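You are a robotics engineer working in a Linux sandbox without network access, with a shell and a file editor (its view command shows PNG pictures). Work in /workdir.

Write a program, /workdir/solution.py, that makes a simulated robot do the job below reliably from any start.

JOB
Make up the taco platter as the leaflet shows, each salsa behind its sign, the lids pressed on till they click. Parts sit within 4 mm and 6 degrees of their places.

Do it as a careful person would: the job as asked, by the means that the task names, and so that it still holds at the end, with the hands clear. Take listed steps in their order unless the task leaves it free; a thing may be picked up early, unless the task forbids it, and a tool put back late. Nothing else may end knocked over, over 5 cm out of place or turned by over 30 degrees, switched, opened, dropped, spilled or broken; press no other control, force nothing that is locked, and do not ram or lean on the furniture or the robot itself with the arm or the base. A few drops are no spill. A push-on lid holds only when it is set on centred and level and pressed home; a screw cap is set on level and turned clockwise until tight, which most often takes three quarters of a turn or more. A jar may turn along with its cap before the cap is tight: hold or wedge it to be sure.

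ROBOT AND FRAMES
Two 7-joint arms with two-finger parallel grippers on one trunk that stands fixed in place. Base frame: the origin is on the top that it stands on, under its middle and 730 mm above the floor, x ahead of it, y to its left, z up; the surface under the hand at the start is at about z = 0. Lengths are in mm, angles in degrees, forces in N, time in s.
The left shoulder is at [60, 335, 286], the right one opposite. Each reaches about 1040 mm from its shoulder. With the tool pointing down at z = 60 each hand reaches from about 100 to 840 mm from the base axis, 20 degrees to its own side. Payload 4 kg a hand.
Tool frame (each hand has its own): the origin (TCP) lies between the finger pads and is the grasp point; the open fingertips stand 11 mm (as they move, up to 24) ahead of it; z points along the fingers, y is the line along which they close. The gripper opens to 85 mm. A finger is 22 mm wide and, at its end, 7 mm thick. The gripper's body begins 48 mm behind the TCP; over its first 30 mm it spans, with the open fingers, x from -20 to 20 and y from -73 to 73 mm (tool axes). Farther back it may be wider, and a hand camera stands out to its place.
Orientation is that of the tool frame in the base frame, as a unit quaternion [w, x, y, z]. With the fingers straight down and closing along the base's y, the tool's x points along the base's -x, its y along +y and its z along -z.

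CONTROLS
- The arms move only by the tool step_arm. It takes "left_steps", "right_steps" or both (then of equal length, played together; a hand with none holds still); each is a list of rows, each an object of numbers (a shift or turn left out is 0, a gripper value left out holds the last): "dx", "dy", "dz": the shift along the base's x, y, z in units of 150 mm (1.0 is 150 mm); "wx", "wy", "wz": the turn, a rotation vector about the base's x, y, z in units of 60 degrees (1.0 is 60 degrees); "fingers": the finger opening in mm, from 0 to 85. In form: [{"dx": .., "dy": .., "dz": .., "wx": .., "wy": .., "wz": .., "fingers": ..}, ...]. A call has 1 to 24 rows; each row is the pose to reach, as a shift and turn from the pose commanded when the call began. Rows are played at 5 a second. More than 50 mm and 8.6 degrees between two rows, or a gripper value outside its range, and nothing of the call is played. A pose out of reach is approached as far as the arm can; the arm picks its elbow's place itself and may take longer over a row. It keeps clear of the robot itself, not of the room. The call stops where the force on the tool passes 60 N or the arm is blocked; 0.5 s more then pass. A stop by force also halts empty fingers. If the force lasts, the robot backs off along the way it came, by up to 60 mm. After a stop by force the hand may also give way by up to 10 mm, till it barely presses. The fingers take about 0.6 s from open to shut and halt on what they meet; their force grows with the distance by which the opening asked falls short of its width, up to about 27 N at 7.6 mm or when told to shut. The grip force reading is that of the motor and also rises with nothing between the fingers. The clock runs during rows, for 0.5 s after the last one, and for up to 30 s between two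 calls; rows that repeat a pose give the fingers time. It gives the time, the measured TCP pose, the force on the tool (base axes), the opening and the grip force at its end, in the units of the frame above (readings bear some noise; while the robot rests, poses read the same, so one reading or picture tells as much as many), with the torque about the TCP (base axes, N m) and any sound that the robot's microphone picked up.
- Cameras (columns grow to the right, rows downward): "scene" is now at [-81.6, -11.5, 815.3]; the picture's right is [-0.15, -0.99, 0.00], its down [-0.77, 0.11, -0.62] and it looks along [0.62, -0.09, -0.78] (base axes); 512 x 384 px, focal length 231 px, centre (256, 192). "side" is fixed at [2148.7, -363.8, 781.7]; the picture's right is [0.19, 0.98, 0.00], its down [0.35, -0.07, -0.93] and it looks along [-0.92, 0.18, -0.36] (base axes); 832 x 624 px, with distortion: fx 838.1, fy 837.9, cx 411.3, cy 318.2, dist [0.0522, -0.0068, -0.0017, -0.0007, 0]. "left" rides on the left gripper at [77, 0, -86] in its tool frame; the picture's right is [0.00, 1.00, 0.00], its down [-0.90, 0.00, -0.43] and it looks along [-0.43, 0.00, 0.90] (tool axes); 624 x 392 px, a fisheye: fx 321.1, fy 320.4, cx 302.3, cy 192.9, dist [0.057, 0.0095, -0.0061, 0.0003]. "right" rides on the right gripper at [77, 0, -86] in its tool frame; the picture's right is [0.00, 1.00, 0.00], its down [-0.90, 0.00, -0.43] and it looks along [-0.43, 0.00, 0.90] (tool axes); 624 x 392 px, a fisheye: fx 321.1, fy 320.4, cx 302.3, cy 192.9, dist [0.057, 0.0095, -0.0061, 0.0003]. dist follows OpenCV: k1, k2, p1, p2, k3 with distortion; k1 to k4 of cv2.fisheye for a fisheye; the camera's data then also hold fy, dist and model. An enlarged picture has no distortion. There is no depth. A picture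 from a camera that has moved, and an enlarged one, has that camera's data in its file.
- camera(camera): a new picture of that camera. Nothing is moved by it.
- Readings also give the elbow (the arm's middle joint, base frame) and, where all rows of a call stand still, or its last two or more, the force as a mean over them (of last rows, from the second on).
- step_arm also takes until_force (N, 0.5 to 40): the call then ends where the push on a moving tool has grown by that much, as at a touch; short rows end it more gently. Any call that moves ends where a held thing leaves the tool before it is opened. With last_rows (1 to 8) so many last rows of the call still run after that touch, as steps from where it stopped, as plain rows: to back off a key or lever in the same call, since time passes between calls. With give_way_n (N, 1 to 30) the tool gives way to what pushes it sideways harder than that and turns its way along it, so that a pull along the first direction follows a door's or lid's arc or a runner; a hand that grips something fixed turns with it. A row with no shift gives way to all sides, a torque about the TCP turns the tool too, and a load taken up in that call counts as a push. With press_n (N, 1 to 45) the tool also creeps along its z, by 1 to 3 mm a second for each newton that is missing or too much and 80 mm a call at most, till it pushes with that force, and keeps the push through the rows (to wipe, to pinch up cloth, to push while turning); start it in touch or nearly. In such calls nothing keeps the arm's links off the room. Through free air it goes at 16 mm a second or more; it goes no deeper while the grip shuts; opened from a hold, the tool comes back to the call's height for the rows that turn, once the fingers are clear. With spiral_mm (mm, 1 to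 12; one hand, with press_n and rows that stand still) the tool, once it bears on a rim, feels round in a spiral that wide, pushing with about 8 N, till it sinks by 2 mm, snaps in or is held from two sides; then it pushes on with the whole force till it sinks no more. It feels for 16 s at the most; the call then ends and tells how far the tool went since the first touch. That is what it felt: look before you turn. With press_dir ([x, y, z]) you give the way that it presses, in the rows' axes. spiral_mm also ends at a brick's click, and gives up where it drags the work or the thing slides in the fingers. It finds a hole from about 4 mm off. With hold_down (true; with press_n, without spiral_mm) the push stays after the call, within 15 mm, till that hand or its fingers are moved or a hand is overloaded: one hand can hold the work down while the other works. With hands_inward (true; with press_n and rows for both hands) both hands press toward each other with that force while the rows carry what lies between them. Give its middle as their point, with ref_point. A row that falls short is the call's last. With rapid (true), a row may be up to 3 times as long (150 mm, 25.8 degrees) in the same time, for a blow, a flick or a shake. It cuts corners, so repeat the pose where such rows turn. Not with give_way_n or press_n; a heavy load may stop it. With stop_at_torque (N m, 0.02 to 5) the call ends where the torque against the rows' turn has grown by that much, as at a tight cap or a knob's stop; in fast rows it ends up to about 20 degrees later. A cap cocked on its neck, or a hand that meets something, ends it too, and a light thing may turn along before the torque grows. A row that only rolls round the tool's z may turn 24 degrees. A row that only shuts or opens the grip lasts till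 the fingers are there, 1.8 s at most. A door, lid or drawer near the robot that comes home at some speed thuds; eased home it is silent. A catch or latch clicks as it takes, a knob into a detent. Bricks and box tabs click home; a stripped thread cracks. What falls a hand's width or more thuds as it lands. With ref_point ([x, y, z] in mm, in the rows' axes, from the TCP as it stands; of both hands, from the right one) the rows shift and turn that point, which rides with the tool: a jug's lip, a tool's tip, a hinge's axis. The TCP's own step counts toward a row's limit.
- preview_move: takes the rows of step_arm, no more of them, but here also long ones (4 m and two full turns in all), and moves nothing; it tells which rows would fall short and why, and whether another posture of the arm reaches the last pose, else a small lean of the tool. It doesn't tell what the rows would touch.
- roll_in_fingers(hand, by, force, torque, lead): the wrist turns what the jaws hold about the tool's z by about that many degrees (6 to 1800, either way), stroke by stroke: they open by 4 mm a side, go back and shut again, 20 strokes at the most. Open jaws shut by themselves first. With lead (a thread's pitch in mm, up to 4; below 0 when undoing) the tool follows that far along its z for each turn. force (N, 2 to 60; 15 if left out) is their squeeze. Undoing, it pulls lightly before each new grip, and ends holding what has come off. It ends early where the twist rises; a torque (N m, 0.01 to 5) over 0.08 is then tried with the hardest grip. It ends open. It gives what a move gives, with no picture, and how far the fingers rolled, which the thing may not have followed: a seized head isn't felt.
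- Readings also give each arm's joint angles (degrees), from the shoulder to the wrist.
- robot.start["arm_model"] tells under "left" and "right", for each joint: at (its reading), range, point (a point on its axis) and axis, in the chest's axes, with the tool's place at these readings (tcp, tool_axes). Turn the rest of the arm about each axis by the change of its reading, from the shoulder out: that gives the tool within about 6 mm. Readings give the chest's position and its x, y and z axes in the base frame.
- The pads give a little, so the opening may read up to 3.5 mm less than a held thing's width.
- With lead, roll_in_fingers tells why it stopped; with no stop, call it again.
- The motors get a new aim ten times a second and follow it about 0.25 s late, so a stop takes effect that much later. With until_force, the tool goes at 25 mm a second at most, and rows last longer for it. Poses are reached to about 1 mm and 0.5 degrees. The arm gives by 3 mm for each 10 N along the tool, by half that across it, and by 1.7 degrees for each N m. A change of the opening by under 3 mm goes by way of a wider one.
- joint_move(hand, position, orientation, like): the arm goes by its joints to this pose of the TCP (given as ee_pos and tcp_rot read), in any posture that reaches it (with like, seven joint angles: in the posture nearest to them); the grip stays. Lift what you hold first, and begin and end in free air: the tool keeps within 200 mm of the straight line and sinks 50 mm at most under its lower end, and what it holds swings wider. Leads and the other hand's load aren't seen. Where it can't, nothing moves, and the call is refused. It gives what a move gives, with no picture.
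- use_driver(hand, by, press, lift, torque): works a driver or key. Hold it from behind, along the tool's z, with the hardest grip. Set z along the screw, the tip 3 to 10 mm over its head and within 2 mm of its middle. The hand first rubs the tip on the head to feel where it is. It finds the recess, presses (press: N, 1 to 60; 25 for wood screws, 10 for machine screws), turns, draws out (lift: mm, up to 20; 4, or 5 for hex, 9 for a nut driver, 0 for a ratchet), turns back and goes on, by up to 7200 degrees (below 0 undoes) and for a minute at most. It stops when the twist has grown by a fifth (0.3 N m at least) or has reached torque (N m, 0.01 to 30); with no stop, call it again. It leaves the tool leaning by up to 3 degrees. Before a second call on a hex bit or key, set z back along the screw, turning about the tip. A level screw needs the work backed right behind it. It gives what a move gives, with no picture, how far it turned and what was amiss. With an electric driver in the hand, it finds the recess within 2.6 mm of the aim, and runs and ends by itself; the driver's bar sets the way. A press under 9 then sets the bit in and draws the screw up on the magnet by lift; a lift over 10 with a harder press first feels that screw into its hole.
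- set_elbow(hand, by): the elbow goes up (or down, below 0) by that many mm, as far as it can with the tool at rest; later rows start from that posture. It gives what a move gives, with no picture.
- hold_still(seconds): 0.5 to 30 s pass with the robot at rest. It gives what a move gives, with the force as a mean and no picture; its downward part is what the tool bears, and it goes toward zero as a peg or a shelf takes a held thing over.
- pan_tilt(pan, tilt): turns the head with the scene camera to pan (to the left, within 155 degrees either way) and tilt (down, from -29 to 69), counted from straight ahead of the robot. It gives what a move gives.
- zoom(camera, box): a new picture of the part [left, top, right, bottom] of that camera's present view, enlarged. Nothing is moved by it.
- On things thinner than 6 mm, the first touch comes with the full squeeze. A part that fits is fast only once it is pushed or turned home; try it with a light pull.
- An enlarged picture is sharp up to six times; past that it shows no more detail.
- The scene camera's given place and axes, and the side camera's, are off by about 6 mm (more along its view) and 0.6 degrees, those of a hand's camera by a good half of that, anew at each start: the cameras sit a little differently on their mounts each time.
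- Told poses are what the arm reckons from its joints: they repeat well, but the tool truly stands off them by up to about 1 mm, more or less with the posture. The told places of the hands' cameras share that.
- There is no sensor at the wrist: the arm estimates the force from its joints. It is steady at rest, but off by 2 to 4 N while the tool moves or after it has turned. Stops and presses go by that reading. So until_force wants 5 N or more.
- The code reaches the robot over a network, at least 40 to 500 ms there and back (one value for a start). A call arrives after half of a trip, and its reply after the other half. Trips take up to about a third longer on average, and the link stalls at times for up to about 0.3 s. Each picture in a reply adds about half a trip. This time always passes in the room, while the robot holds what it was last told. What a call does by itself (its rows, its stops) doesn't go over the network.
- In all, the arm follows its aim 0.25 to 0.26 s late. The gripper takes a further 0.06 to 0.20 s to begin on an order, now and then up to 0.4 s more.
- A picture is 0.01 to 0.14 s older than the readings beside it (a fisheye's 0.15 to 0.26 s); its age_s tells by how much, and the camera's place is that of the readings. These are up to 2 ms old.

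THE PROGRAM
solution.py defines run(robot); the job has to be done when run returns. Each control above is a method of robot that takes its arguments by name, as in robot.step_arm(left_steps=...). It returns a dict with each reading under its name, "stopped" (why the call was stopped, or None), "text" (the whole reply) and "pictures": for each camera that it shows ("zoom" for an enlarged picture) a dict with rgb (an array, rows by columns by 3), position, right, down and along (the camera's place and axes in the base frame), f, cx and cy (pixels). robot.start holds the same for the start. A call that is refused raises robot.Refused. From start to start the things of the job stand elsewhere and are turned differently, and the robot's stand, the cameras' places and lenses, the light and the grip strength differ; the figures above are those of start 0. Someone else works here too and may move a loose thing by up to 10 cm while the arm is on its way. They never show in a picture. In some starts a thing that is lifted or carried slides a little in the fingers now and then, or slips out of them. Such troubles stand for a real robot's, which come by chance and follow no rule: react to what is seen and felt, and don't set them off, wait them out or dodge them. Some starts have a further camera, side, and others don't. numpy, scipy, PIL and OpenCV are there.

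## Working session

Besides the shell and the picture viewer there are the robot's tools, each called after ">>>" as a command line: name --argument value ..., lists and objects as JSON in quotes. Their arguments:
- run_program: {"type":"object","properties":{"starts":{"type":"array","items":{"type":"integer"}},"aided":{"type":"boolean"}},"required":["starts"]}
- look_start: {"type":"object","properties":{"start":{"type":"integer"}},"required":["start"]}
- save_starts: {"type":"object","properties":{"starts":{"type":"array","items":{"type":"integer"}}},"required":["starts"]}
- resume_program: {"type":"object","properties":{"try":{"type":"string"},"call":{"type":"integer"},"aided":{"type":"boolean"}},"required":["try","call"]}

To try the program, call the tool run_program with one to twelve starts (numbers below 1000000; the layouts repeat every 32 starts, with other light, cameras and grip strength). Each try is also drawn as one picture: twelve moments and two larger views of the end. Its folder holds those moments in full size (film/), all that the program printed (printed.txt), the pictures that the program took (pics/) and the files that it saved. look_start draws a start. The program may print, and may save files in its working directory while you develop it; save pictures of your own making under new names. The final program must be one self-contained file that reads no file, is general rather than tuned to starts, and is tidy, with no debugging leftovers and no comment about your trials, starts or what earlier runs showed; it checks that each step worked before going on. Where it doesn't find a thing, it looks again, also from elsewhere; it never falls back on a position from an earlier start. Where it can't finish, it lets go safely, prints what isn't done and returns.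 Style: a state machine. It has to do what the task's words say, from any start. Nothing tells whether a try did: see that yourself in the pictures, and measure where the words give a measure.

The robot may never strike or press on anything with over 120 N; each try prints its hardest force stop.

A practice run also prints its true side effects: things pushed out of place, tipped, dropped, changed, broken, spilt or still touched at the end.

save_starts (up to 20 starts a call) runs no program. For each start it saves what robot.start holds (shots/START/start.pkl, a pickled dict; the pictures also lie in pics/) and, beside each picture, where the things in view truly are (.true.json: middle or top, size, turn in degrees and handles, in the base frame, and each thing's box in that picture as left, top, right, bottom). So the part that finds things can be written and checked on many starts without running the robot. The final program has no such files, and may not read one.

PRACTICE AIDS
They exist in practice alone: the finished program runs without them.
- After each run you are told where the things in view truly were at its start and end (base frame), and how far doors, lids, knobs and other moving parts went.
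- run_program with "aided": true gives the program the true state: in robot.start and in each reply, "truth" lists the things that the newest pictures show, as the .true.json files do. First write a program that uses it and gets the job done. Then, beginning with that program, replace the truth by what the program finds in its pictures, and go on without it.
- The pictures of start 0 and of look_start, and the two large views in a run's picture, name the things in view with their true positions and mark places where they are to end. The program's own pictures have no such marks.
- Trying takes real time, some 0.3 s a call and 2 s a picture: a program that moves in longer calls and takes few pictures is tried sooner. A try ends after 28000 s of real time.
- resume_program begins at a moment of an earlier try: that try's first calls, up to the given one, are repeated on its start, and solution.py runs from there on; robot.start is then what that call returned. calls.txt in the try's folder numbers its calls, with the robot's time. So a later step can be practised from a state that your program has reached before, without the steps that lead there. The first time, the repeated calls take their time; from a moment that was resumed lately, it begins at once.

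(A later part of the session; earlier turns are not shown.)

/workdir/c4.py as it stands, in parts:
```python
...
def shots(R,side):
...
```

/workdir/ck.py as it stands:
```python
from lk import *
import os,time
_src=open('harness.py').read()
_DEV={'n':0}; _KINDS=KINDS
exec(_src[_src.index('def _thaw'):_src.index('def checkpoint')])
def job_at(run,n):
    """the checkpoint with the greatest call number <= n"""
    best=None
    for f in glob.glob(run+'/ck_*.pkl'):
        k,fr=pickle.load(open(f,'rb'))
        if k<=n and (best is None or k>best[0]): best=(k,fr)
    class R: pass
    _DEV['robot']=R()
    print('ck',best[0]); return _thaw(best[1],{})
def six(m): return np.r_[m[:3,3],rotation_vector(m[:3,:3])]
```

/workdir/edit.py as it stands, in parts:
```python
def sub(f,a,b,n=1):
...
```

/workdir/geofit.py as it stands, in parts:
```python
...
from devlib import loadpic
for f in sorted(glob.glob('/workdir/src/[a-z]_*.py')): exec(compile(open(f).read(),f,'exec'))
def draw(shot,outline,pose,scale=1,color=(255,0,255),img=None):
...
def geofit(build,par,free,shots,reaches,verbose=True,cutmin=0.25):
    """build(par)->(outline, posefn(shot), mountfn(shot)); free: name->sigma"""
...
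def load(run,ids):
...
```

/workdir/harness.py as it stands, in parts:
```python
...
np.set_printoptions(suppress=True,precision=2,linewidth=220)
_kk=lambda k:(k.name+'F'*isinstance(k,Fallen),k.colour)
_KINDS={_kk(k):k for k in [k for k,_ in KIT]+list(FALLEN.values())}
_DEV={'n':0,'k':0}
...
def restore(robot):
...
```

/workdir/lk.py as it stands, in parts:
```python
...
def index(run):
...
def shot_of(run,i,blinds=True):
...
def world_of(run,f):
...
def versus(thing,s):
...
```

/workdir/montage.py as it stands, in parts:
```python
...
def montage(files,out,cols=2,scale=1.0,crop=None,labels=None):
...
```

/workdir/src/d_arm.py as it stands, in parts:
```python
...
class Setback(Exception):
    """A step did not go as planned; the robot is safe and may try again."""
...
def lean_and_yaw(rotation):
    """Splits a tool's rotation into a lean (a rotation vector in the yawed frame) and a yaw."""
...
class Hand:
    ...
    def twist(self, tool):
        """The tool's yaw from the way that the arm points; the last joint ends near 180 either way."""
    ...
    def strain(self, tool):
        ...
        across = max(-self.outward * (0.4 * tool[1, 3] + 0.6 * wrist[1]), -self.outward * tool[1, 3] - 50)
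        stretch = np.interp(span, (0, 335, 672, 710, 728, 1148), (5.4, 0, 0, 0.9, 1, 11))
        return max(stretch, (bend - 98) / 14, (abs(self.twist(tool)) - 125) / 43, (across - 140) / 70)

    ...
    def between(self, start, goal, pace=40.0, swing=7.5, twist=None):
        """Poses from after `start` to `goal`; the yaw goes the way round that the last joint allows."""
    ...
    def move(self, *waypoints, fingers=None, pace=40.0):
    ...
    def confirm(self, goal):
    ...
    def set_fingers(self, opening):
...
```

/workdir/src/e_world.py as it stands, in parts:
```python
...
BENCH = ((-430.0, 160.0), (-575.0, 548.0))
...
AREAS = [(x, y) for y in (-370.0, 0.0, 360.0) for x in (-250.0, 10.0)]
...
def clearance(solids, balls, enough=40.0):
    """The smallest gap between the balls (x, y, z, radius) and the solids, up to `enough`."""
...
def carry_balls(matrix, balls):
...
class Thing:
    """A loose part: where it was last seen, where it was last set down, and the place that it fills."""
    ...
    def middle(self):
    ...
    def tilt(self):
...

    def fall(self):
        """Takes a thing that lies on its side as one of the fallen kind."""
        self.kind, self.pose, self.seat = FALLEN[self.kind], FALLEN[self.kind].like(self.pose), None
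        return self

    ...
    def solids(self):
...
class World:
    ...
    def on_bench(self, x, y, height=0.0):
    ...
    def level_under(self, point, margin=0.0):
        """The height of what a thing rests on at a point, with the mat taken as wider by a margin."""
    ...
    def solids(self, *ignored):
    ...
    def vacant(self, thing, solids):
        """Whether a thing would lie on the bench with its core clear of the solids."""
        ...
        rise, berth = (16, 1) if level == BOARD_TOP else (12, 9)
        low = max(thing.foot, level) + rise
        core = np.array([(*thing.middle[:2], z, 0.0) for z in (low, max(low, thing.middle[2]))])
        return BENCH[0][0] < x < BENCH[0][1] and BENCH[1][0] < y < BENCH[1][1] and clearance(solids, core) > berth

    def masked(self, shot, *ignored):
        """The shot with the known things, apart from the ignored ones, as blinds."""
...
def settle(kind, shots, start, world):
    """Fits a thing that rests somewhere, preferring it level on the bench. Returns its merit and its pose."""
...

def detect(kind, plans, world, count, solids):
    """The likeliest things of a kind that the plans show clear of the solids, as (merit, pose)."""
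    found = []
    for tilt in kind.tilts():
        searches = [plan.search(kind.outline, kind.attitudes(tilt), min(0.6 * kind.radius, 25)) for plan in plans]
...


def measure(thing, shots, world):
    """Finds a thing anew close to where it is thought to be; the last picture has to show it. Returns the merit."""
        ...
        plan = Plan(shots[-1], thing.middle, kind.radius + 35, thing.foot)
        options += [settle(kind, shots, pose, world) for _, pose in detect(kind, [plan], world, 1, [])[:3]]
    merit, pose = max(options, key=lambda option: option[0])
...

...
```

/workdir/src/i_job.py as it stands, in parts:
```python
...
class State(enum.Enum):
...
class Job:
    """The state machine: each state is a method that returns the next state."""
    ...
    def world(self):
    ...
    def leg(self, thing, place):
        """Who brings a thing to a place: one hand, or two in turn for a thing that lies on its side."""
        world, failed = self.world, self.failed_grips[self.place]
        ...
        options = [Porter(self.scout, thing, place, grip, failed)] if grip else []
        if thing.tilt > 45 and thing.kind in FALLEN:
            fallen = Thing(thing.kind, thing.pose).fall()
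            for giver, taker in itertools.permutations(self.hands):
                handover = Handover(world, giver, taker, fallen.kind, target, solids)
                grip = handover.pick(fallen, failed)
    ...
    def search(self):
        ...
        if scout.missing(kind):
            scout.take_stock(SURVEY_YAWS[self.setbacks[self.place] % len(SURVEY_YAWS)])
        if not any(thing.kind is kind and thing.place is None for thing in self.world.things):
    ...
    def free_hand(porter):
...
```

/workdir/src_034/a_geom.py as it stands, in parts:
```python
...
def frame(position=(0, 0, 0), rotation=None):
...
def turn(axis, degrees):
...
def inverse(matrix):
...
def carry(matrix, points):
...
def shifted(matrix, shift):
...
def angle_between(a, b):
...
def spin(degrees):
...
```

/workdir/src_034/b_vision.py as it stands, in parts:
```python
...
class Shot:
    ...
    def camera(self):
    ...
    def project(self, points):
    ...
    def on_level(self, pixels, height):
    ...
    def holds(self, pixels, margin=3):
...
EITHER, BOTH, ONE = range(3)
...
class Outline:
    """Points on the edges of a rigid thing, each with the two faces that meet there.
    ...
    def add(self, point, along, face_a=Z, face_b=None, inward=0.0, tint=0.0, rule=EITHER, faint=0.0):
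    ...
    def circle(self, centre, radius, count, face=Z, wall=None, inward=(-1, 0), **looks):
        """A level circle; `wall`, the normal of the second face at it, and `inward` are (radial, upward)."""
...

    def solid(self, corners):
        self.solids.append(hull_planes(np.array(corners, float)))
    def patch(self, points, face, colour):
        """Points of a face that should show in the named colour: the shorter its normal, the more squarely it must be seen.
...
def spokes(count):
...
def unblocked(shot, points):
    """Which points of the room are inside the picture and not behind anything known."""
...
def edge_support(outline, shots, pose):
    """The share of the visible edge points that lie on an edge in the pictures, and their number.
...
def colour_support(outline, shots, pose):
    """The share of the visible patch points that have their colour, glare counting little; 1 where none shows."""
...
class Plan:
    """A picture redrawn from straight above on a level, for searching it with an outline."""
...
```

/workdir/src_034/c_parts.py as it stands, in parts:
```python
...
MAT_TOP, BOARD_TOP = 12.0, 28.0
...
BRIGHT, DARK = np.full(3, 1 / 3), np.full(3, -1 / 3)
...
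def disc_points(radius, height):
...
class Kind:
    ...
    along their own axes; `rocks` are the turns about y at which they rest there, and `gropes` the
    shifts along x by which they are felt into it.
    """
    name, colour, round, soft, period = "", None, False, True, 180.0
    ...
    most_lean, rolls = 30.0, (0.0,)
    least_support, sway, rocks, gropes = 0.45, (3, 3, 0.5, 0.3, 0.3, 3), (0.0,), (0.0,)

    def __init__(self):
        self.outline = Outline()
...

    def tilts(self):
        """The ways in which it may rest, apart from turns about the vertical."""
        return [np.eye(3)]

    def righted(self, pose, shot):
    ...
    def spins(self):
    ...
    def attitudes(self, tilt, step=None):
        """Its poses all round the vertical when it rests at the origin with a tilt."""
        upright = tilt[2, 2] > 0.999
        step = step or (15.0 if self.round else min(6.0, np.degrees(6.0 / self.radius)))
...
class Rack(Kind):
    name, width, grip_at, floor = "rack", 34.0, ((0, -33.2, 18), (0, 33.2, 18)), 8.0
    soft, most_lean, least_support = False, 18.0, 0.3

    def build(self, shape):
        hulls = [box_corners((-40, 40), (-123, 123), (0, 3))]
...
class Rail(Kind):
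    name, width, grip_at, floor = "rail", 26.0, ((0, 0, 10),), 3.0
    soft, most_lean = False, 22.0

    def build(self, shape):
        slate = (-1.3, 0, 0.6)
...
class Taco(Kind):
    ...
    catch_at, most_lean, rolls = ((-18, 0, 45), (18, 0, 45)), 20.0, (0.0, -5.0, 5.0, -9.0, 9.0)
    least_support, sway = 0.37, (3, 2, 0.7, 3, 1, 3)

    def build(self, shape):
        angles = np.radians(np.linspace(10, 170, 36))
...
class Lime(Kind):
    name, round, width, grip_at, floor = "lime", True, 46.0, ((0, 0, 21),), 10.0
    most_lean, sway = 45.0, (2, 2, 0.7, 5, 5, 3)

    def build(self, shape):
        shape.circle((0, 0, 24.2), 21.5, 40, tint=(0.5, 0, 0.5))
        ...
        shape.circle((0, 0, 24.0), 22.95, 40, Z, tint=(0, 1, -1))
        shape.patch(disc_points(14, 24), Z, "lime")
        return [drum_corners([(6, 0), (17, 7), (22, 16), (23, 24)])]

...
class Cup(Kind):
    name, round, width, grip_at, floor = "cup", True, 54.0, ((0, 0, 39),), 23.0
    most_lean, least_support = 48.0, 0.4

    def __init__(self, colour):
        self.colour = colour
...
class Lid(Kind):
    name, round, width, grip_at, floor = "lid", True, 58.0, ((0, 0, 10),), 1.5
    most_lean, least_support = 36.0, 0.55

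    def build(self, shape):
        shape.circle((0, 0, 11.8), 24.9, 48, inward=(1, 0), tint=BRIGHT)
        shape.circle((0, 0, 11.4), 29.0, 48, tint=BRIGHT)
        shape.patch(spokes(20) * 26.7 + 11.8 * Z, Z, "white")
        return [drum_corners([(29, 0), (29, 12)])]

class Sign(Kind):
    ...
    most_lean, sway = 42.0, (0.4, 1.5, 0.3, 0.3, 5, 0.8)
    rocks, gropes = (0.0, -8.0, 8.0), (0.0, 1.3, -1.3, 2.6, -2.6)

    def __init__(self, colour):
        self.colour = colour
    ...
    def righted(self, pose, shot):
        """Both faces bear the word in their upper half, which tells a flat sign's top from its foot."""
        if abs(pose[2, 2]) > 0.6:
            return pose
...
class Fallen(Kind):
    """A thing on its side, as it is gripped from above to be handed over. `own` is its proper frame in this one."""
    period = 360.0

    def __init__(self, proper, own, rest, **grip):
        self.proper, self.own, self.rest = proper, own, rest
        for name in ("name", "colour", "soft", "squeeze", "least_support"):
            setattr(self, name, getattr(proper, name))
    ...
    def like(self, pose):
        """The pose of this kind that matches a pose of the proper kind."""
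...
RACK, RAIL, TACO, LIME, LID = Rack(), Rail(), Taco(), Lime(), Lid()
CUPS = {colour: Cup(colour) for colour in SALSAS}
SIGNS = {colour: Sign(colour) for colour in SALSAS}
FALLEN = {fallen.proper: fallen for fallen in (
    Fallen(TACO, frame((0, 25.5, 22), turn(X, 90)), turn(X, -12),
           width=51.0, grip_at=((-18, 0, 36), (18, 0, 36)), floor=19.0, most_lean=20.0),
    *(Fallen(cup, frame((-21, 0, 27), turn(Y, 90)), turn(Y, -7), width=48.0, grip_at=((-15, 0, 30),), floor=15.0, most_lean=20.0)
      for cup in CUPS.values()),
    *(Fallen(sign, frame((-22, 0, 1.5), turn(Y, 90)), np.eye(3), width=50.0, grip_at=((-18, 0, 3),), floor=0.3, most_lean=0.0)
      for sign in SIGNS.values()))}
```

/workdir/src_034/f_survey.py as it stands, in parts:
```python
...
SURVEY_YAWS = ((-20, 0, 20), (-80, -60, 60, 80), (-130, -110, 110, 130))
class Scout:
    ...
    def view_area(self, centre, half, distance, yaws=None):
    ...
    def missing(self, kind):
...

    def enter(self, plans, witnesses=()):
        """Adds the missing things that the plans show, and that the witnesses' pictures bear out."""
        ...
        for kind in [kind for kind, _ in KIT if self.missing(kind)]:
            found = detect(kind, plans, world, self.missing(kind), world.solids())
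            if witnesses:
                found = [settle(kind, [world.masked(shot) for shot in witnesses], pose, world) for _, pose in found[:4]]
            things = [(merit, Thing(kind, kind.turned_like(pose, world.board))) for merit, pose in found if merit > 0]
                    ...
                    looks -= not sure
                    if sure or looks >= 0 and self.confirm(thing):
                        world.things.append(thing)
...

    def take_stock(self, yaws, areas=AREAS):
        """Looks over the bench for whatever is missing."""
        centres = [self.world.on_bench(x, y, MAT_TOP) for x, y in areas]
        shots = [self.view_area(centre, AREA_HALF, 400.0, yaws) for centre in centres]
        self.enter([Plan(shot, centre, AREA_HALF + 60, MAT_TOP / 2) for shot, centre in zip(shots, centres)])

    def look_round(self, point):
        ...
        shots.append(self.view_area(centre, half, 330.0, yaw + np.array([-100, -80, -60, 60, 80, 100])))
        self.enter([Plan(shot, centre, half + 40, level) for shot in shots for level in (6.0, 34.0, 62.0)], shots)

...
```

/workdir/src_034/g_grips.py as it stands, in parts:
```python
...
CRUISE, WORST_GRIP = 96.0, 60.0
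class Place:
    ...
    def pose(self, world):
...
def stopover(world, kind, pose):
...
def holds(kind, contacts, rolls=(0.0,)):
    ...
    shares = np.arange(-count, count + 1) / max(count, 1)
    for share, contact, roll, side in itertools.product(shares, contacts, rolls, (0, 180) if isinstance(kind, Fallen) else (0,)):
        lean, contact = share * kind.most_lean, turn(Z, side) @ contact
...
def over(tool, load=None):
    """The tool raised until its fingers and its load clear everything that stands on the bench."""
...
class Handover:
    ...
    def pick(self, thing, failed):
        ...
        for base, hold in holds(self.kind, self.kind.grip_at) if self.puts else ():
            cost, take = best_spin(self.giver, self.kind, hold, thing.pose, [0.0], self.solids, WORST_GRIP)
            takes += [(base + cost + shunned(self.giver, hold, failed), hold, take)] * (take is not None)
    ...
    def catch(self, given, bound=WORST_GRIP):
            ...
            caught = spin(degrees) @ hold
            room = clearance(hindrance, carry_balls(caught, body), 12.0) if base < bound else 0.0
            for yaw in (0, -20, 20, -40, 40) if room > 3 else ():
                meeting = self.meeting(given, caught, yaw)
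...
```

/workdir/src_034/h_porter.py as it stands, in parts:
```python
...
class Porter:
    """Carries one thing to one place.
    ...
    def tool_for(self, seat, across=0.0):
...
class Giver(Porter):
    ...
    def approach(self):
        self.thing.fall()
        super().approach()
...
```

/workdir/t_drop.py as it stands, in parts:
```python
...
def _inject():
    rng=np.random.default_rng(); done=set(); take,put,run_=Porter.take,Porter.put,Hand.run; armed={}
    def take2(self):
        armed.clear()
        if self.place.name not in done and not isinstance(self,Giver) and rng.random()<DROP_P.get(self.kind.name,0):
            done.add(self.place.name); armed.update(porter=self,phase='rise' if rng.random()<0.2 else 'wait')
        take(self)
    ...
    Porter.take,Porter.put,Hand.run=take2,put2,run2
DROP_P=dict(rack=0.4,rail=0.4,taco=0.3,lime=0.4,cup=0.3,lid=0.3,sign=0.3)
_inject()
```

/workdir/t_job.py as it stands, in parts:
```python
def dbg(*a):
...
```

View /workdir/view/a.png

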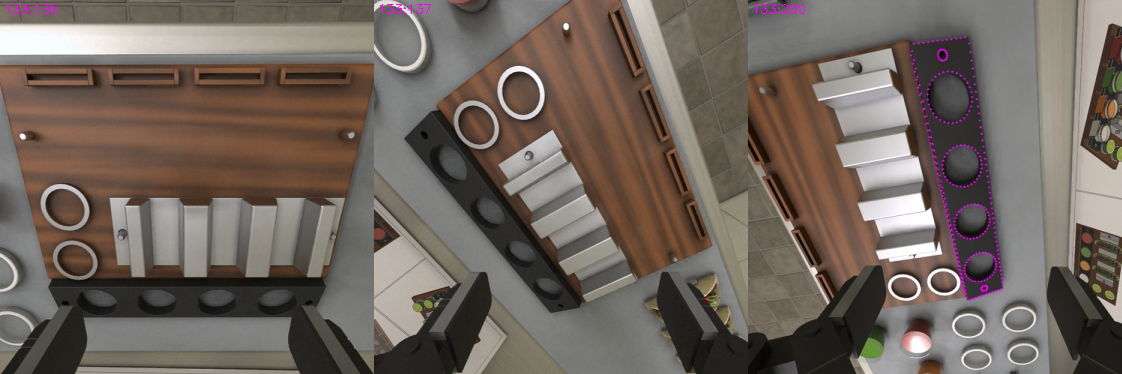

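```bash
cd /workdir && cp -r src src_039 && cat > ed4.py <<'EOF'
from edit import *
c='src/c_parts.py'
sub(c,'''    shifts along x by which they are felt into it.
    """''','''    shifts along x by which they are felt into it. On the bench they lie at one of `rests`, turned
    about their axis `tips_about`; after a fall they may also be propped at one of `upsets`.
    """''')
sub(c,'''    least_support, sway, rocks, gropes = 0.45, (3, 3, 0.5, 0.3, 0.3, 3), (0.0,), (0.0,)
''','''    least_support, sway, rocks, gropes = 0.45, (3, 3, 0.5, 0.3, 0.3, 3), (0.0,), (0.0,)
    tips_about, rests, upsets = X, (0,), ()
''')
sub(c,'''    def tilts(self):
        """The ways in which it may rest, apart from turns about the vertical."""
        return [np.eye(3)]
''','''    def tilts(self, upset=False):
        """The ways in which it may rest, apart from turns about the vertical."""
        return [turn(self.tips_about, degrees) for degrees in self.rests + self.upsets * upset]
''')
sub(c,"upright = tilt[2, 2] > 0.999","upright = abs(tilt[2, 2]) > 0.999")
sub(c,'''    soft, most_lean, least_support = False, 18.0, 0.3
''','''    soft, most_lean, least_support = False, 18.0, 0.3
    tips_about, upsets = Y, (15, 30)
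''')
sub(c,'''    soft, most_lean = False, 22.0
''','''    soft, most_lean = False, 22.0
    tips_about, upsets = Y, (15, 30)
''')
sub(c,'''    least_support, sway = 0.37, (3, 2, 0.7, 3, 1, 3)
''','''    least_support, sway = 0.37, (3, 2, 0.7, 3, 1, 3)
    rests, upsets = (0, 78), (20, 40, 57)
''')
sub(c,'''
    def tilts(self):
        return [np.eye(3), turn(X, 78)]
''','')
sub(c,'''    most_lean, sway = 45.0, (2, 2, 0.7, 5, 5, 3)
''','''    most_lean, sway = 45.0, (2, 2, 0.7, 5, 5, 3)
    rests, upsets = (0, 38), (62, 180)
''')
sub(c,'''        shape.patch(disc_points(14, 24), Z, "lime")
''','''        shape.add(22.95 * spokes(40) + 24 * Z, np.cross(Z, spokes(40)), spokes(40), -Z, -spokes(40), (0, 1, -1), BOTH)
        shape.bowl(23.0 * Z, 23.0, tint=(0, 1, -1))
        shape.patch(disc_points(14, 24), Z, "lime")
        shape.patch(disc_points(14, 4), -Z, "green")
''')
sub(c,'''
    def tilts(self):
        return [np.eye(3), turn(X, 38)]
''','')
sub(c,'''    most_lean, least_support = 48.0, 0.4
''','''    most_lean, least_support = 48.0, 0.4
    rests, upsets = (0, 83), (22, 42, 62, 180)
''')
sub(c,'''
    def tilts(self):
        return [np.eye(3), turn(X, 83)]
''','')
sub(c,'''    most_lean, least_support = 36.0, 0.55
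''','''    most_lean, least_support = 36.0, 0.55
    upsets = (22, 42)
''')
sub(c,'''    rocks, gropes = (0.0, -8.0, 8.0), (0.0, 1.3, -1.3, 2.6, -2.6)
''','''    rocks, gropes = (0.0, -8.0, 8.0), (0.0, 1.3, -1.3, 2.6, -2.6)
    tips_about, rests, upsets = Y, (0, 90), (25, 50, 72)
''')
sub(c,'''    def tilts(self):
        return [np.eye(3), turn(Y, 90)]

''','')
sub(c,'''if abs(pose[2, 2]) > 0.6:''','''if abs(pose[2, 2]) > 0.8:''')
sub(c,'''    """A thing on its side, as it is gripped from above to be handed over. `own` is its proper frame in this one."""
    period = 360.0

    def __init__(self, proper, own, rest, **grip):
        self.proper, self.own, self.rest = proper, own, rest
        for name in ("name", "colour", "soft", "squeeze", "least_support"):''','''    """A thing that has tipped over, as it is gripped from above to be handed over. `own` is its proper frame in this one."""
    period = 360.0

    def __init__(self, proper, own, **grip):
        self.proper, self.own = proper, own
        for name in ("name", "colour", "soft", "squeeze", "least_support", "tips_about"):''')
sub(c,'''    def tilts(self):
        return [self.rest]

''','')
between(c,'FALLEN = {','for sign in SIGNS.values()))}','''FALLEN = [
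    Fallen(TACO, frame((0, 25.5, 22), turn(X, 90)), rests=(-12,),
           width=51.0, grip_at=((-18, 0, 36), (18, 0, 36)), floor=19.0, most_lean=20.0),
    Fallen(TACO, frame((0, 22.9, 8.7), turn(X, 50)),
           width=60.0, grip_at=((-18, 0, 20), (18, 0, 20)), floor=10.0, most_lean=20.0),
    Fallen(LIME, frame(24 * Z, turn(X, 180)), round=True, width=46.0, grip_at=((0, 0, 7),), floor=1.5, most_lean=45.0),
    *(Fallen(cup, frame((-21, 0, 27), turn(Y, 90)), tips_about=Y, rests=(-7,),
             width=48.0, grip_at=((-15, 0, 30),), floor=15.0, most_lean=20.0) for cup in CUPS.values()),
    *(Fallen(cup, frame(42 * Z, turn(X, 180)), round=True,
             width=49.0, grip_at=((0, 0, 28),), floor=19.0, most_lean=45.0) for cup in CUPS.values()),
    *(Fallen(sign, frame((-22, 0, 1.5), turn(Y, 90)),
             width=50.0, grip_at=((-18, 0, 3),), floor=0.3, most_lean=0.0) for sign in SIGNS.values())]''')
b='src/b_vision.py'
sub(b,'''    def solid(self, corners):''','''    def bowl(self, centre, radius, **looks):
        """The silhouette of a ball's lower half."""
        out = spokes(40)
        for latitude in range(5, 60, 10):
            above, normal, below = (np.cos(angle) * out - np.sin(angle) * Z for angle in np.radians(latitude + np.array([-5, 0, 5])))
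            self.add(centre + radius * normal, np.cross(Z, out), above, below, inward=-normal, rule=ONE, **looks)

    def solid(self, corners):''')
sub('src/d_arm.py',"np.interp(span, (0, 335, 672, 710, 728, 1148), (5.4, 0, 0, 0.9, 1, 11))","np.interp(span, (0, 257, 279, 335, 672, 710, 728, 1148), (7, 1, 0.9, 0, 0, 0.9, 1, 11))")
e='src/e_world.py'
sub(e,'''    def fall(self):
        """Takes a thing that lies on its side as one of the fallen kind."""
        self.kind, self.pose, self.seat = FALLEN[self.kind], FALLEN[self.kind].like(self.pose), None
''','''    def fall(self, kind):
        """Takes a thing that has tipped over as one of a fallen kind."""
        self.kind, self.pose, self.seat = kind, kind.like(self.pose), None
''')
sub(e,'''        low = max(thing.foot, level) + rise
        core = np.array([(*thing.middle[:2], z, 0.0) for z in (low, max(low, thing.middle[2]))])
        return BENCH[0][0] < x < BENCH[0][1] and BENCH[1][0] < y < BENCH[1][1] and clearance(solids, core) > berth
''','''        foot = max(thing.foot, level)
        core = [(foot + rise, berth), (max(foot + rise, thing.middle[2]), berth), (foot + thing.middle[2] - thing.foot, -3)]
        free = clearance(solids, np.array([(*thing.middle[:2], z, radius) for z, radius in core], float)) > 0
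        return free and BENCH[0][0] < x < BENCH[0][1] and BENCH[1][0] < y < BENCH[1][1]
''')
sub(e,'def detect(kind, plans, world, count, solids):','def detect(kind, plans, world, count, solids, upset):')
sub(e,'for tilt in kind.tilts():','for tilt in kind.tilts(upset):')
sub(e,'detect(kind, [plan], world, 1, [])[:3]','detect(kind, [plan], world, 1, [], upset=True)[:3]')
f='src/f_survey.py'
sub(f,'def enter(self, plans, witnesses=()):','def enter(self, plans, upset, witnesses=()):')
sub(f,'self.missing(kind), world.solids())','self.missing(kind), world.solids(), upset)')
sub(f,'in found[:4]]','in found[:6]]')
sub(f,'if sure or looks >= 0 and self.confirm(thing):','if sure or looks >= 0 and self.confirm(thing) and world.vacant(thing, world.solids()):')
sub(f,'''    def take_stock(self, yaws, areas=AREAS):
        """Looks over the bench for whatever is missing."""
        centres = [self.world.on_bench(x, y, MAT_TOP) for x, y in areas]''','''    def take_stock(self, yaws, upset=False):
        """Looks over the bench for whatever is missing, which may have been `upset` by a fall."""
        centres = [self.world.on_bench(x, y, MAT_TOP) for x, y in AREAS]''')
sub(f,'for shot, centre in zip(shots, centres)])','for shot, centre in zip(shots, centres)], upset)')
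sub(f,'for level in (6.0, 34.0, 62.0)], shots)','for level in (6.0, 34.0, 62.0)], True, shots)')
g='src/g_grips.py'
sub(g,"thing.pose, [0.0], self.solids, WORST_GRIP)","thing.pose, self.kind.spins(), self.solids, WORST_GRIP)")
sub(g,'''    for share, contact, roll, side in itertools.product(shares, contacts, rolls, (0, 180) if isinstance(kind, Fallen) else (0,)):''','''    sides = (0, 180) if len(kind.spins()) == 1 else (0,)
    for share, contact, roll, side in itertools.product(shares, contacts, rolls, sides):''')
sub(g,'''            room = clearance(hindrance, carry_balls(caught, body), 12.0) if base < bound else 0.0
''','''            apt = base < bound and angle_between(given[:3, 2], caught[:3, 2]) < 165
            room = clearance(hindrance, carry_balls(caught, body), 12.0) if apt else 0.0
''')
sub('src/h_porter.py','self.thing.fall()','self.thing.fall(self.kind)')
i='src/i_job.py'
sub(i,'for a thing that lies on its side."""','for a thing that has tipped over."""')
sub(i,'''        if thing.tilt > 45 and thing.kind in FALLEN:
            fallen = Thing(thing.kind, thing.pose).fall()
            for giver, taker in itertools.permutations(self.hands):
''','''        for fallen in [Thing(thing.kind, thing.pose).fall(kind) for kind in FALLEN if kind.proper is thing.kind]:
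            for giver, taker in itertools.permutations(self.hands) if thing.tilt > 25 and fallen.tilt < 50 else ():
''')
sub(i,"% len(SURVEY_YAWS)])","% len(SURVEY_YAWS)], upset=True)")
for d in ('harness.py','lk.py'):
    sub(d,"_kk=lambda k:(k.name+'F'*isinstance(k,Fallen),k.colour)","_kk=lambda k:(k.name+('F'+'%d'%k.width*(k.round or k.width==60) if isinstance(k,Fallen) else ''),k.colour)")
    sub(d,"list(FALLEN.values())","FALLEN")
EOF
cat edit.py; python ed4.py && sed -n '/^FALLEN/,$p' src/c_parts.py
```

```text
def sub(f,a,b,n=1):
    s=open(f).read(); assert a in s,(f,a); open(f,'w').write(s.replace(a,b) if n==0 else s.replace(a,b,n))
def between(f,a,b,new):
    s=open(f).read(); i=s.index(a); j=s.index(b,i) if b else len(s); open(f,'w').write(s[:i]+new+s[j:])
FALLEN = [
    Fallen(TACO, frame((0, 25.5, 22), turn(X, 90)), rests=(-12,),
           width=51.0, grip_at=((-18, 0, 36), (18, 0, 36)), floor=19.0, most_lean=20.0),
    Fallen(TACO, frame((0, 22.9, 8.7), turn(X, 50)),
           width=60.0, grip_at=((-18, 0, 20), (18, 0, 20)), floor=10.0, most_lean=20.0),
    Fallen(LIME, frame(24 * Z, turn(X, 180)), round=True, width=46.0, grip_at=((0, 0, 7),), floor=1.5, most_lean=45.0),
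    *(Fallen(cup, frame((-21, 0, 27), turn(Y, 90)), tips_about=Y, rests=(-7,),
             width=48.0, grip_at=((-15, 0, 30),), floor=15.0, most_lean=20.0) for cup in CUPS.values()),
    *(Fallen(cup, frame(42 * Z, turn(X, 180)), round=True,
             width=49.0, grip_at=((0, 0, 28),), floor=19.0, most_lean=45.0) for cup in CUPS.values()),
    *(Fallen(sign, frame((-22, 0, 1.5), turn(Y, 90)),
             width=50.0, grip_at=((-18, 0, 3),), floor=0.3, most_lean=0.0) for sign in SIGNS.values())]for sign in SIGNS.values()))}
```

```bash
cd /workdir && python - <<'EOF'
from edit import *
sub('src/c_parts.py','SIGNS.values())]for sign in SIGNS.values()))}','SIGNS.values())]')
EOF
cat > q2.py <<'EOF'
from ck import *
def rounds(run,n,kind,point=None,drop=1):
    run='runs/'+run; j=job_at(run,n); w=j.world; sc=j.scout
    ids=[i for i in sorted(index(run)) if i>n]; shots=[shot_of(run,i) for i in ids[:2]]
    th=j.porter.thing if j.porter else None
    w.things=[t for t in w.things if t is not th and not (drop>1 and t.kind is kind and t.place is None)]
    centre=shots[0].on_level(shots[0].size/2,MAT_TOP); half=np.full(2,165.)
    t0=time.time(); plans=[Plan(s,centre,half+40,l) for s in shots for l in (6.,34.,62.)]
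    found=detect(kind,plans,w,sc.missing(kind),w.solids(),True)
    print(run,ids[:2],kind.title,'missing',sc.missing(kind),'cpu %.1f'%(time.time()-t0))
    for m,p in found[:6]:
        m2,p2=settle(kind,[w.masked(s) for s in shots],p,w); t=Thing(kind,p2)
        print('  %.2f -> %.2f'%(m,m2),t.middle.round(),versus(t,shots[0]),w.vacant(t,w.solids()))
    return j,found,shots
if __name__=='__main__':
    rounds('039_start130',156,TACO)
    rounds('039_start133',301,TACO,drop=2)
    rounds('039_start133',133,RAIL)
    rounds('039_start137',254,CUPS['red'])
    rounds('039_start138',189,LIME)
    rounds('039_start139',452,LID)
    rounds('039_start139',525,LID)
EOF
python q2.py; nproc
```

```text
ck 152
runs/039_start130 [158, 160] taco missing 1 cpu 6.7
  0.15 -> 0.14 [ 588. -419.   39.] (array([-0.01, -0.77, -1.19]), 46.68263183220356, 47) True
  0.10 -> 0.13 [ 587. -419.   38.] (array([-0.52, -1.02, -2.16]), 46.255222460761274, 47) True
  0.09 -> 0.14 [ 588. -419.   39.] (array([-0.02, -0.83, -1.4 ]), 46.71275325042322, 47) True
  0.06 -> 0.12 [ 587. -418.   43.] (array([-1.12,  0.25,  3.01]), 47.66579009430305, 47) True
  0.03 -> 0.13 [ 587. -418.   43.] (array([-1.01,  0.21,  2.85]), 47.44128709302122, 47) True
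  0.03 -> 0.12 [ 587. -418.   43.] (array([-1.03,  0.29,  3.15]), 47.74623193109994, 47) True
ck 298
runs/039_start133 [303, 305] taco missing 2 cpu 6.8
  0.36 -> 0.35 [ 581. -293.   36.] (array([-0.98, -0.95,  0.04]), 46.429312873710195, 46) True
  0.36 -> 0.26 [ 586. -213.   34.] (array([-4.49, -0.89,  0.71]), 55.86950661115271, 55) True
  0.31 -> 0.35 [ 581. -293.   36.] (array([-1.02, -0.87,  0.19]), 46.472390520614546, 46) True
  0.20 -> 0.27 [ 586. -213.   34.] (array([-4.45, -0.89,  0.71]), 55.86400843434515, 55) True
  0.18 -> 0.06 [ 593. -208.   26.] (array([ 2.67,  3.71, -6.72]), 83.75481687991812, 55) True
  0.12 -> -0.01 [ 583. -201.   42.] (array([-7.38, 10.51,  8.61]), 72.18722084768088, 55) True
ck 129
runs/039_start133 [135, 137] rail missing 1 cpu 7.0
  0.15 -> 0.19 [435. -17.  27.] (array([-0.85, -0.95,  0.34]), 16.49184132099357, 16) True
ck 250
runs/039_start137 [256, 258] red cup missing 1 cpu 2.4
  0.39 -> 0.38 [667.  85.  56.] (array([ 0.59, -0.17, -1.  ]), 36.99728867577127, 37) True
  0.38 -> 0.43 [668.  85.  53.] (array([ 1.57,  0.05, -3.92]), 43.99964818052191, 37) True
  0.36 -> 0.37 [667.  85.  56.] (array([ 0.58, -0.2 , -0.76]), 37.05271739458239, 37) True
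  0.36 -> 0.37 [667.  85.  56.] (array([ 0.59, -0.19, -0.8 ]), 37.02277337288225, 37) True
  0.34 -> 0.43 [668.  85.  53.] (array([ 1.57, -0.  , -3.66]), 44.10719949470514, 37) True
  0.34 -> 0.37 [667.  85.  56.] (array([ 0.6 , -0.14, -1.26]), 37.00918677181946, 37) True
ck 185
runs/039_start138 [192, 194] lime missing 1 cpu 1.9
  0.44 -> 0.37 [ 400. -102.   19.] (array([-3.25, -1.77, -4.72]), 176.443692698603, 180) True
  0.42 -> 0.36 [ 400. -102.   20.] (array([-3.09, -1.62, -4.39]), 176.2116821878523, 180) True
  0.11 -> -0.11 [551.  51.  67.] (array([ 5.07, -0.88, 27.3 ]), 7.244895167906953, 0) True
  0.10 -> -0.09 [548.  44.  59.] (array([ 1.71, -7.94, 18.82]), 8.155141630455063, 0) True
  0.07 -> -0.09 [543.  53.  64.] (array([-2.84,  0.51, 23.53]), 30.104987432727494, 0) True
  0.07 -> -0.11 [553.  52.  66.] (array([ 6.72, -0.06, 25.89]), 19.480865939907723, 0) True
ck 448
runs/039_start139 [454, 456] lid missing 1 cpu 1.2
  0.35 -> 0.29 [499.  75.  49.] None True
  0.31 -> 0.31 [499.  75.  49.] None True
  0.31 -> 0.32 [499.  75.  49.] None True
  0.30 -> 0.31 [499.  75.  49.] None True
  0.22 -> 0.31 [499.  75.  49.] None True
  0.19 -> 0.32 [499.  75.  48.] None True
ck 519
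runs/039_start139 [528, 530] lid missing 1 cpu 1.2
  0.23 -> 0.11 [ 619. -137.   72.] None False
  0.21 -> 0.31 [621. -61.  63.] None False
  0.18 -> 0.29 [618. -60.  68.] None False
  0.13 -> 0.33 [618. -60.  68.] None False
2
```

```bash
cd /workdir && cat > q3.py <<'EOF'
from q2 import *
from montage import montage
ims=[]
def crop(s,kind,p):
    img=draw(s,kind.outline,p); u=s.project(carry(p,kind.corners)); lo=np.maximum(u.min(0)-25,0).astype(int); hi=(u.max(0)+25).astype(int)
    c=img[lo[1]:hi[1],lo[0]:hi[0]]; k=370/max(c.shape[:2]); c=cv2.resize(c,None,fx=k,fy=k); o=np.zeros((372,372,3),np.uint8); o[:c.shape[0],:c.shape[1]]=c
    print(np.round(edge_support(kind.outline,[s],p),2),round(colour_support(kind.outline,[s],p),2)); return o
j,f,shots=rounds('039_start130',156,TACO)
for s in shots+[shot_of('runs/039_start130',196)]: ims.append(crop(s,TACO,settle(TACO,[s],f[0][1],j.world)[1]))
j,f,shots=rounds('039_start138',189,LIME)
for s in shots: ims.append(crop(s,LIME,settle(LIME,[s],f[0][1],j.world)[1]))
j,f,shots=rounds('039_start133',133,RAIL)
for s in shots[1:]: ims.append(crop(s,RAIL,settle(RAIL,[s],f[0][1],j.world)[1]))
montage(ims,'view/a.png',3,1.0)
EOF
python q3.py | grep -v "^  "
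```

```text
ck 152
runs/039_start130 [158, 160] taco missing 1 cpu 7.5
[  0.51 164.  ] 0.93
[  0.56 148.  ] 0.92
[  0.63 155.  ] 0.95
ck 185
runs/039_start138 [192, 194] lime missing 1 cpu 2.7
[ 0.93 40.  ] 1.0
[ 0.94 40.  ] 1.0
ck 129
runs/039_start133 [135, 137] rail missing 1 cpu 7.6
[  0.72 316.  ] 1.0
```

View /workdir/view/a.png

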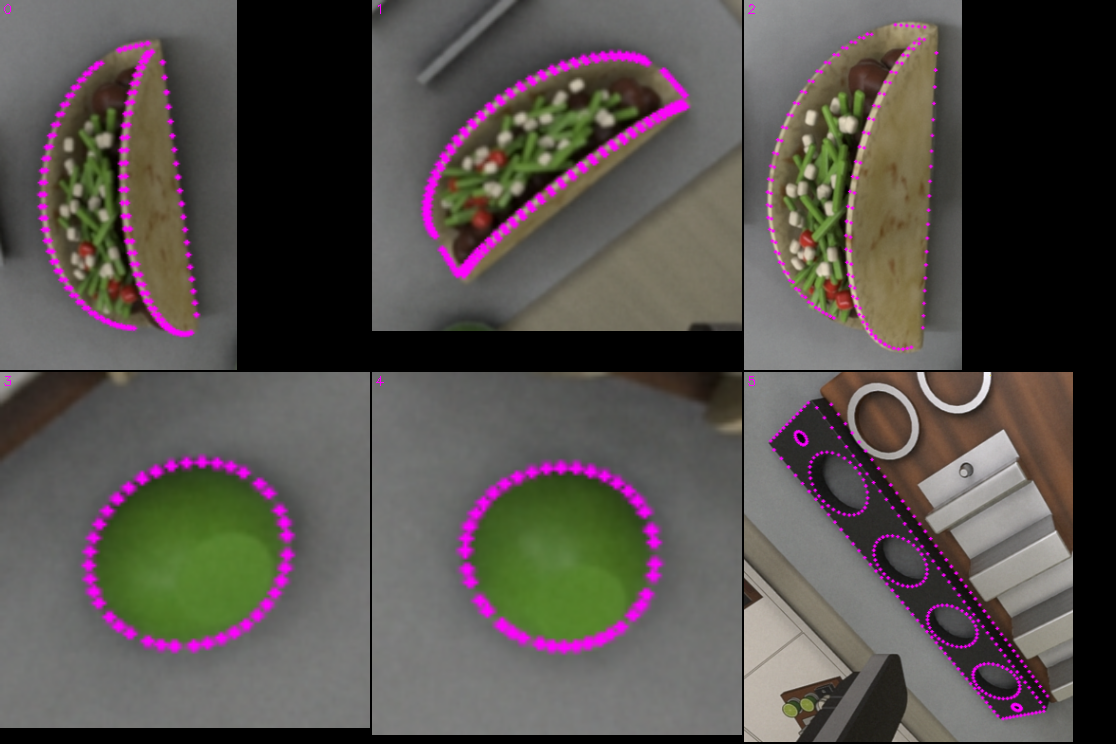

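```bash
cd /workdir && cat > q4.py <<'EOF'
from ck import *
run='runs/039_start138'
shots=[]
for i in sorted(index(run)):
    if i<190 or i>300: continue
    s=shot_of(run,i); c=np.array([403,-100,24.]); u=s.project(c)
    if s.holds(u,40) and unblocked(s,c+spokes(8)*26).all(): shots.append(s); print(i,round(angle_between(s.camera[:3,3]-c,Z)),end='; ')
def build(p):
    o=Outline(); out=spokes(40)
    for lat in range(5,60,10):
        n=lambda a:np.cos(np.radians(a))*out-np.sin(np.radians(a))*Z
        v=n(lat)*(p['a'],p['a'],p['b']); k=np.linalg.norm(v,axis=1,keepdims=True)
        o.add(p['zc']*Z+v*(p['a'],p['a'],p['b'])/k,np.cross(Z,out),n(lat-5),n(lat+5),inward=-n(lat),rule=ONE,tint=(0,1,-1))
    o.add(p['r']*out+24*Z,np.cross(Z,out),out,-Z,-out,(0,1,-1),BOTH)
    M=frame((p['x'],p['y'],36),turn(X,180)); return o,lambda s:M,lambda s:s.mount
print()
for free in (dict(x=2,y=2,a=2,b=5,r=2),dict(x=2,y=2,a=2,b=5,r=2,zc=5)):
    geofit(build,dict(x=403,y=-100.7,a=23,b=23,zc=24,r=23),free,shots,(3,2,1.5,1,1))
EOF
python q4.py
cat > q5.py <<'EOF'
from ck import *
name=sys.argv[1]; rows=[]
for run in sorted(glob.glob('runs/03[579]_start*')):
    for f in sorted(glob.glob(run+'/in*_m*.pkl')):
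        k=pickle.load(open(f,'rb'))[0]
        if k[0]!=name: continue
        w,t,shots=world_of(run,f)
        if not shots[-1].truth: continue
        try: m=measure(t,shots,w)
        except Setback: print('lost',f); continue
        v=versus(t,shots[-1])
        if v: rows.append([*v[0],v[1]-v[2],m,t.seat is not None])
r=np.array(rows)
for s in (0,1):
    q=r[r[:,5]==s]; print(len(q),'mean',q.mean(0),'sd',q.std(0),'max',np.abs(q).max(0),'min merit',q[:,4].min())
EOF
python q5.py lime; mkdir -p /tmp/old && cp -r src_039 /tmp/old/ && sed 's#/workdir/src/#/workdir/src_039/#' geofit.py > /tmp/old/geofit.py && sed 's/+FALLEN}/+list(FALLEN.values())}/' lk.py > /tmp/old/lk.py && cp ck.py q5.py /tmp/old/ && PYTHONPATH=/workdir python /tmp/old/q5.py lime
```

```text
192 29; 194 37; 202 12; 205 35; 220 22; 223 27; 238 4; 241 29; 256 12; 259 35; 274 22; 278 27; 293 4; 296 28; 
n 559 median 0.296 x=403.22(0.06) y=-100.06(0.05) a=22.05(0.05) b=25.96(0.33) r=22.12(0.06)
n 557 median 0.295 x=403.20(0.05) y=-100.11(0.05) a=21.87(0.10) b=23.15(1.43) r=22.15(0.06) zc=22.23(0.85)
57 mean [0.28 0.12 0.11 0.04 0.51 0.  ] sd [0.62 0.61 0.21 0.13 0.04 0.  ] max [1.44 1.63 0.79 0.5  0.54 0.  ] min merit 0.370611680816472
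36 mean [0.06 0.22 0.16 0.38 0.58 1.  ] sd [0.89 0.59 0.15 0.26 0.04 0.  ] max [2.19 1.57 0.51 1.21 0.64 1.  ] min merit 0.4736623468514596Traceback (most recent call last):
  File "/tmp/old/q5.py", line 1, in <module>
    from ck import *
  File "/tmp/old/ck.py", line 1, in <module>
    from lk import *
  File "/tmp/old/lk.py", line 1, in <module>
    from geofit import *
  File "/tmp/old/geofit.py", line 2, in <module>
    from devlib import loadpic
  File "/workdir/devlib.py", line 1, in <module>
    import numpy as np, cv2, json, glob, pickle
ModuleNotFoundError: No module named 'cv2'
```

```bash
cd /workdir && python - <<'EOF'
from edit import *
sub('src/c_parts.py','shape.add(22.95 * spokes(40)','shape.add(22.2 * spokes(40)')
sub('src/c_parts.py','shape.bowl(23.0 * Z, 23.0,','shape.bowl(22.0 * Z, 22.0,')
EOF
python q5.py lime & PYTHONPATH=$PYTHONPATH:/workdir python /tmp/old/q5.py lime | sed 's/^/old /'; wait
cat > q6.py <<'EOF'
from q2 import *
def show(j,t):
    t0=time.time(); po=j.leg(t,j.place)
    if po is None: print(' no leg','cpu %.1f'%(time.time()-t0)); return
    g=po.grip; x=''
    if isinstance(po,Giver):
        c,tool=po.handover.catch(g.hold); o=c.hand; ot=tool@inverse(g.hold)@po.kind.own@spin(c.take_spin)@c.hold
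        x='H w%d (%.0f l%.0f tw%.0f/%.0f lean %.0f)'%(po.kind.width,c.cost,-lean_and_yaw(c.hold[:3,:3])[0][1],g.hand.twist(tool),o.twist(ot),angle_between(tool[:3,2],-Z))
        tool=po.kind.like(t.pose)@spin(g.take_spin)@g.hold
    else: tool=t.pose@spin(g.take_spin)@g.hold
    print(' leg',g.hand.side,'cost %.1f'%g.cost,'gap',g.take_gap,'tool lean %.0f'%angle_between(tool[:3,2],-Z),x,'cpu %.1f'%(time.time()-t0))
if __name__=='__main__':
  for run,n,kind,k in (('039_start130',156,TACO,1),('039_start133',301,TACO,2),('039_start137',254,CUPS['red'],1),('039_start138',189,LIME,1)):
    j,f,shots=rounds(run,n,kind,drop=k); ts=[]
    for m,p in f[:k]:
        t=Thing(kind,settle(kind,[j.world.masked(s) for s in shots],p,j.world)[1]); j.world.things.append(t); ts.append(t)
    j.failed_grips=collections.defaultdict(list)
    for t in ts: print(t.middle.round()); show(j,t)
    if k>1:
        j.world.things.remove(ts[0]); show(j,ts[1]); j.world.things.append(ts[0]); j.world.things.remove(ts[1]); show(j,ts[0])
EOF
python q6.py | grep -v "^  "
```

```text
old 57 mean [0.29 0.12 0.13 0.04 0.53 0.  ] sd [0.62 0.61 0.2  0.14 0.03 0.  ] max [1.44 1.64 0.84 0.52 0.54 0.  ] min merit 0.4007449622729534
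old 36 mean [0.09 0.23 0.19 0.37 0.62 1.  ] sd [0.89 0.59 0.16 0.28 0.02 0.  ] max [2.21 1.56 0.54 1.29 0.64 1.  ] min merit 0.5588462933355645
57 mean [0.29 0.12 0.16 0.05 0.47 0.  ] sd [0.61 0.62 0.25 0.15 0.04 0.  ] max [1.44 1.68 1.12 0.69 0.54 0.  ] min merit 0.3421644440977647
36 mean [0.09 0.23 0.21 0.36 0.56 1.  ] sd [0.89 0.59 0.16 0.27 0.03 0.  ] max [2.21 1.56 0.55 1.25 0.61 1.  ] min merit 0.4667859467654366
ck 152
runs/039_start130 [158, 160] taco missing 1 cpu 8.6
[ 588. -419.   39.]
 leg right cost 11.5 gap 9.0 tool lean 16 H w60 (4 l10 tw-51/-0 lean 28) cpu 0.9
ck 298
runs/039_start133 [303, 305] taco missing 2 cpu 7.0
[ 581. -293.   36.]
 leg right cost 18.4 gap 3.5 tool lean 20 H w60 (2 l5 tw-50/-3 lean 28) cpu 1.5
[ 586. -213.   34.]
 no leg cpu 1.3
 leg right cost 23.4 gap 3.5 tool lean 58  cpu 1.2
 leg right cost 11.5 gap 9.0 tool lean 15 H w60 (4 l10 tw-52/-1 lean 28) cpu 1.0
ck 250
runs/039_start137 [256, 258] red cup missing 1 cpu 3.2
[667.  85.  56.]
 leg left cost 5.0 gap 9.0 tool lean 0  cpu 0.8
ck 185
runs/039_start138 [192, 194] lime missing 1 cpu 2.8
[ 403. -100.   23.]
 leg right cost 4.4 gap 9.0 tool lean 10 H w46 (1 l-0 tw-94/-1 lean 83) cpu 3.5
```

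```bash
cd /workdir && python - <<'EOF'
from edit import *
c='src/c_parts.py'
sub(c,'''        shape.patch(spokes(20) * 26.7 + 11.8 * Z, Z, "white")
''','''        shape.circle((0, 0, 0.2), 29.0, 48, -Z, tint=BRIGHT)
        shape.patch(spokes(20) * 26.7 + 11.8 * Z, Z, "white")
''')
sub(c,'''    *(Fallen(cup, frame((-21''','''    Fallen(LID, frame(12 * Z, turn(X, 180)), round=True, width=58.0, grip_at=((0, 0, 10),), floor=1.5, most_lean=36.0),
    *(Fallen(cup, frame((-21''')
sub('t_drop.py',"if self.place.name not in done and not isinstance(self,Giver) and rng.random()<DROP_P.get(self.kind.name,0):\n            done.add(self.place.name); armed.update(porter=self,phase='rise' if rng.random()<0.2 else 'wait')",
 "if done[self.place.name]<DROPS and self.place.name!='stopover' and not isinstance(self,Giver) and rng.random()<DROP_P.get(self.kind.name,0):\n            done[self.place.name]+=1; armed.update(porter=self,phase='rise' if rng.random()<0.3 else 'wait')")
sub('t_drop.py',"done=set();","done=collections.Counter();")
sub('t_drop.py',"DROP_P=dict(","DROPS=1\nDROP_P=dict(")
EOF
cat > t_odd.py <<'EOF'
# ---- dev only: scenarios that put parts into odd poses
def _scenario():
    for n in range(1000):
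        try: os.makedirs('/workdir/scen/%d'%n); return n
        except FileExistsError: pass
def _odd():
    n=_scenario(); names,tricks,drops=SCEN[n%len(SCEN)]; tricks=dict(tricks); DROP_P.clear(); DROP_P.update(drops); print('scenario',n,names)
    survey,choose,after,put=Job.survey,Job.choose,Job.after_setback,Porter.put
    Job.MOST_SETBACKS=6; J={}
    def survey2(self):
        r=survey(self); self.places=[p for p in self.places if p.kind.name in names]; return r
    def after2(self):
        r=after(self)
        if r is State.FINISH and self.place:
            print('GIVE UP',self.place.name); dbg('GIVE UP',self.place.name)
            if self.porter: self.free_hand(self.porter)
            self.porter=None; self.lost_at=None
            self.places=[p for p in self.places if p is not self.place and p.landmark is not self.place]; return State.CHOOSE
        return r
    def choose2(self):
        if J.get('flipped'):
            t=J.pop('flipped'); self.porter=None
            while isinstance(t.kind,Fallen): t.restore()
            for yaw in (0,90):
                self.scout.view_area(t.middle,np.full(2,55.),230.,yaw+np.array([-20,0,20]))
            self.lost_at=t.middle; self.world.things.remove(t); dbg('  DROP flipped',t.kind.title,t.middle.round()); return State.SEARCH
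        r=choose(self)
        if r is State.APPROACH and tricks.get(self.place.name)=='flip' and self.porter.thing.tilt<20:
            del tricks[self.place.name]; t=self.porter.thing; k=t.kind
            down=[f for f in FALLEN if f.proper is k and f.round][0]
            up=Fallen(down,inverse(down.own),round=True,width=k.width,grip_at=k.grip_at,floor=k.floor,most_lean=k.most_lean); FALLEN.append(up)
            spot=frame((*t.middle[:2],self.world.level_under(t.middle))); t.fall(down)
            po=self.leg(t,stopover(self.world,down,spot))
            if po: self.porter=po; J['flipped']=t; J['job']=self
            else: t.restore(); print('no flip')
        return r
    def put2(self):
        if tricks.get(self.place.name)=='lean' and self.origin is not None:
            del tricks[self.place.name]; way=np.random.default_rng().choice([-1,1])
            goal=self.tool_for(shifted(self.origin@frame((0,way*9,0),turn(X,way*22)),20*Z)); self.hand.move(over(goal,self.load),goal,pace=15.)
            self.hand.set_fingers(80); self.thing.pose=self.hand.tool@self.held; self.held=None; dbg('  DROP lean'); raise Setback('TEST LEAN')
        put(self)
    Job.survey,Job.choose,Job.after_setback,Porter.put=survey2,choose2,after2,put2
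SCEN=[(('rack','taco','lime'),{'taco 1':'lean','taco 3':'lean','lime 1':'flip'},dict(taco=0.5,lime=0.6)),
      (('rail','cup','lid'),{'red cup':'flip','lid of the green cup':'flip'},dict(rail=0.6,cup=0.6,lid=0.5)),
      (('sign',),{},dict(sign=0.85))]
DROPS=2
_run=run
def run(robot):
    _odd(); _run(robot)
EOF
rm -rf scen; python build.py harness.py t_drop.py t_job.py t_odd.py
```

```text
2590 lines
```

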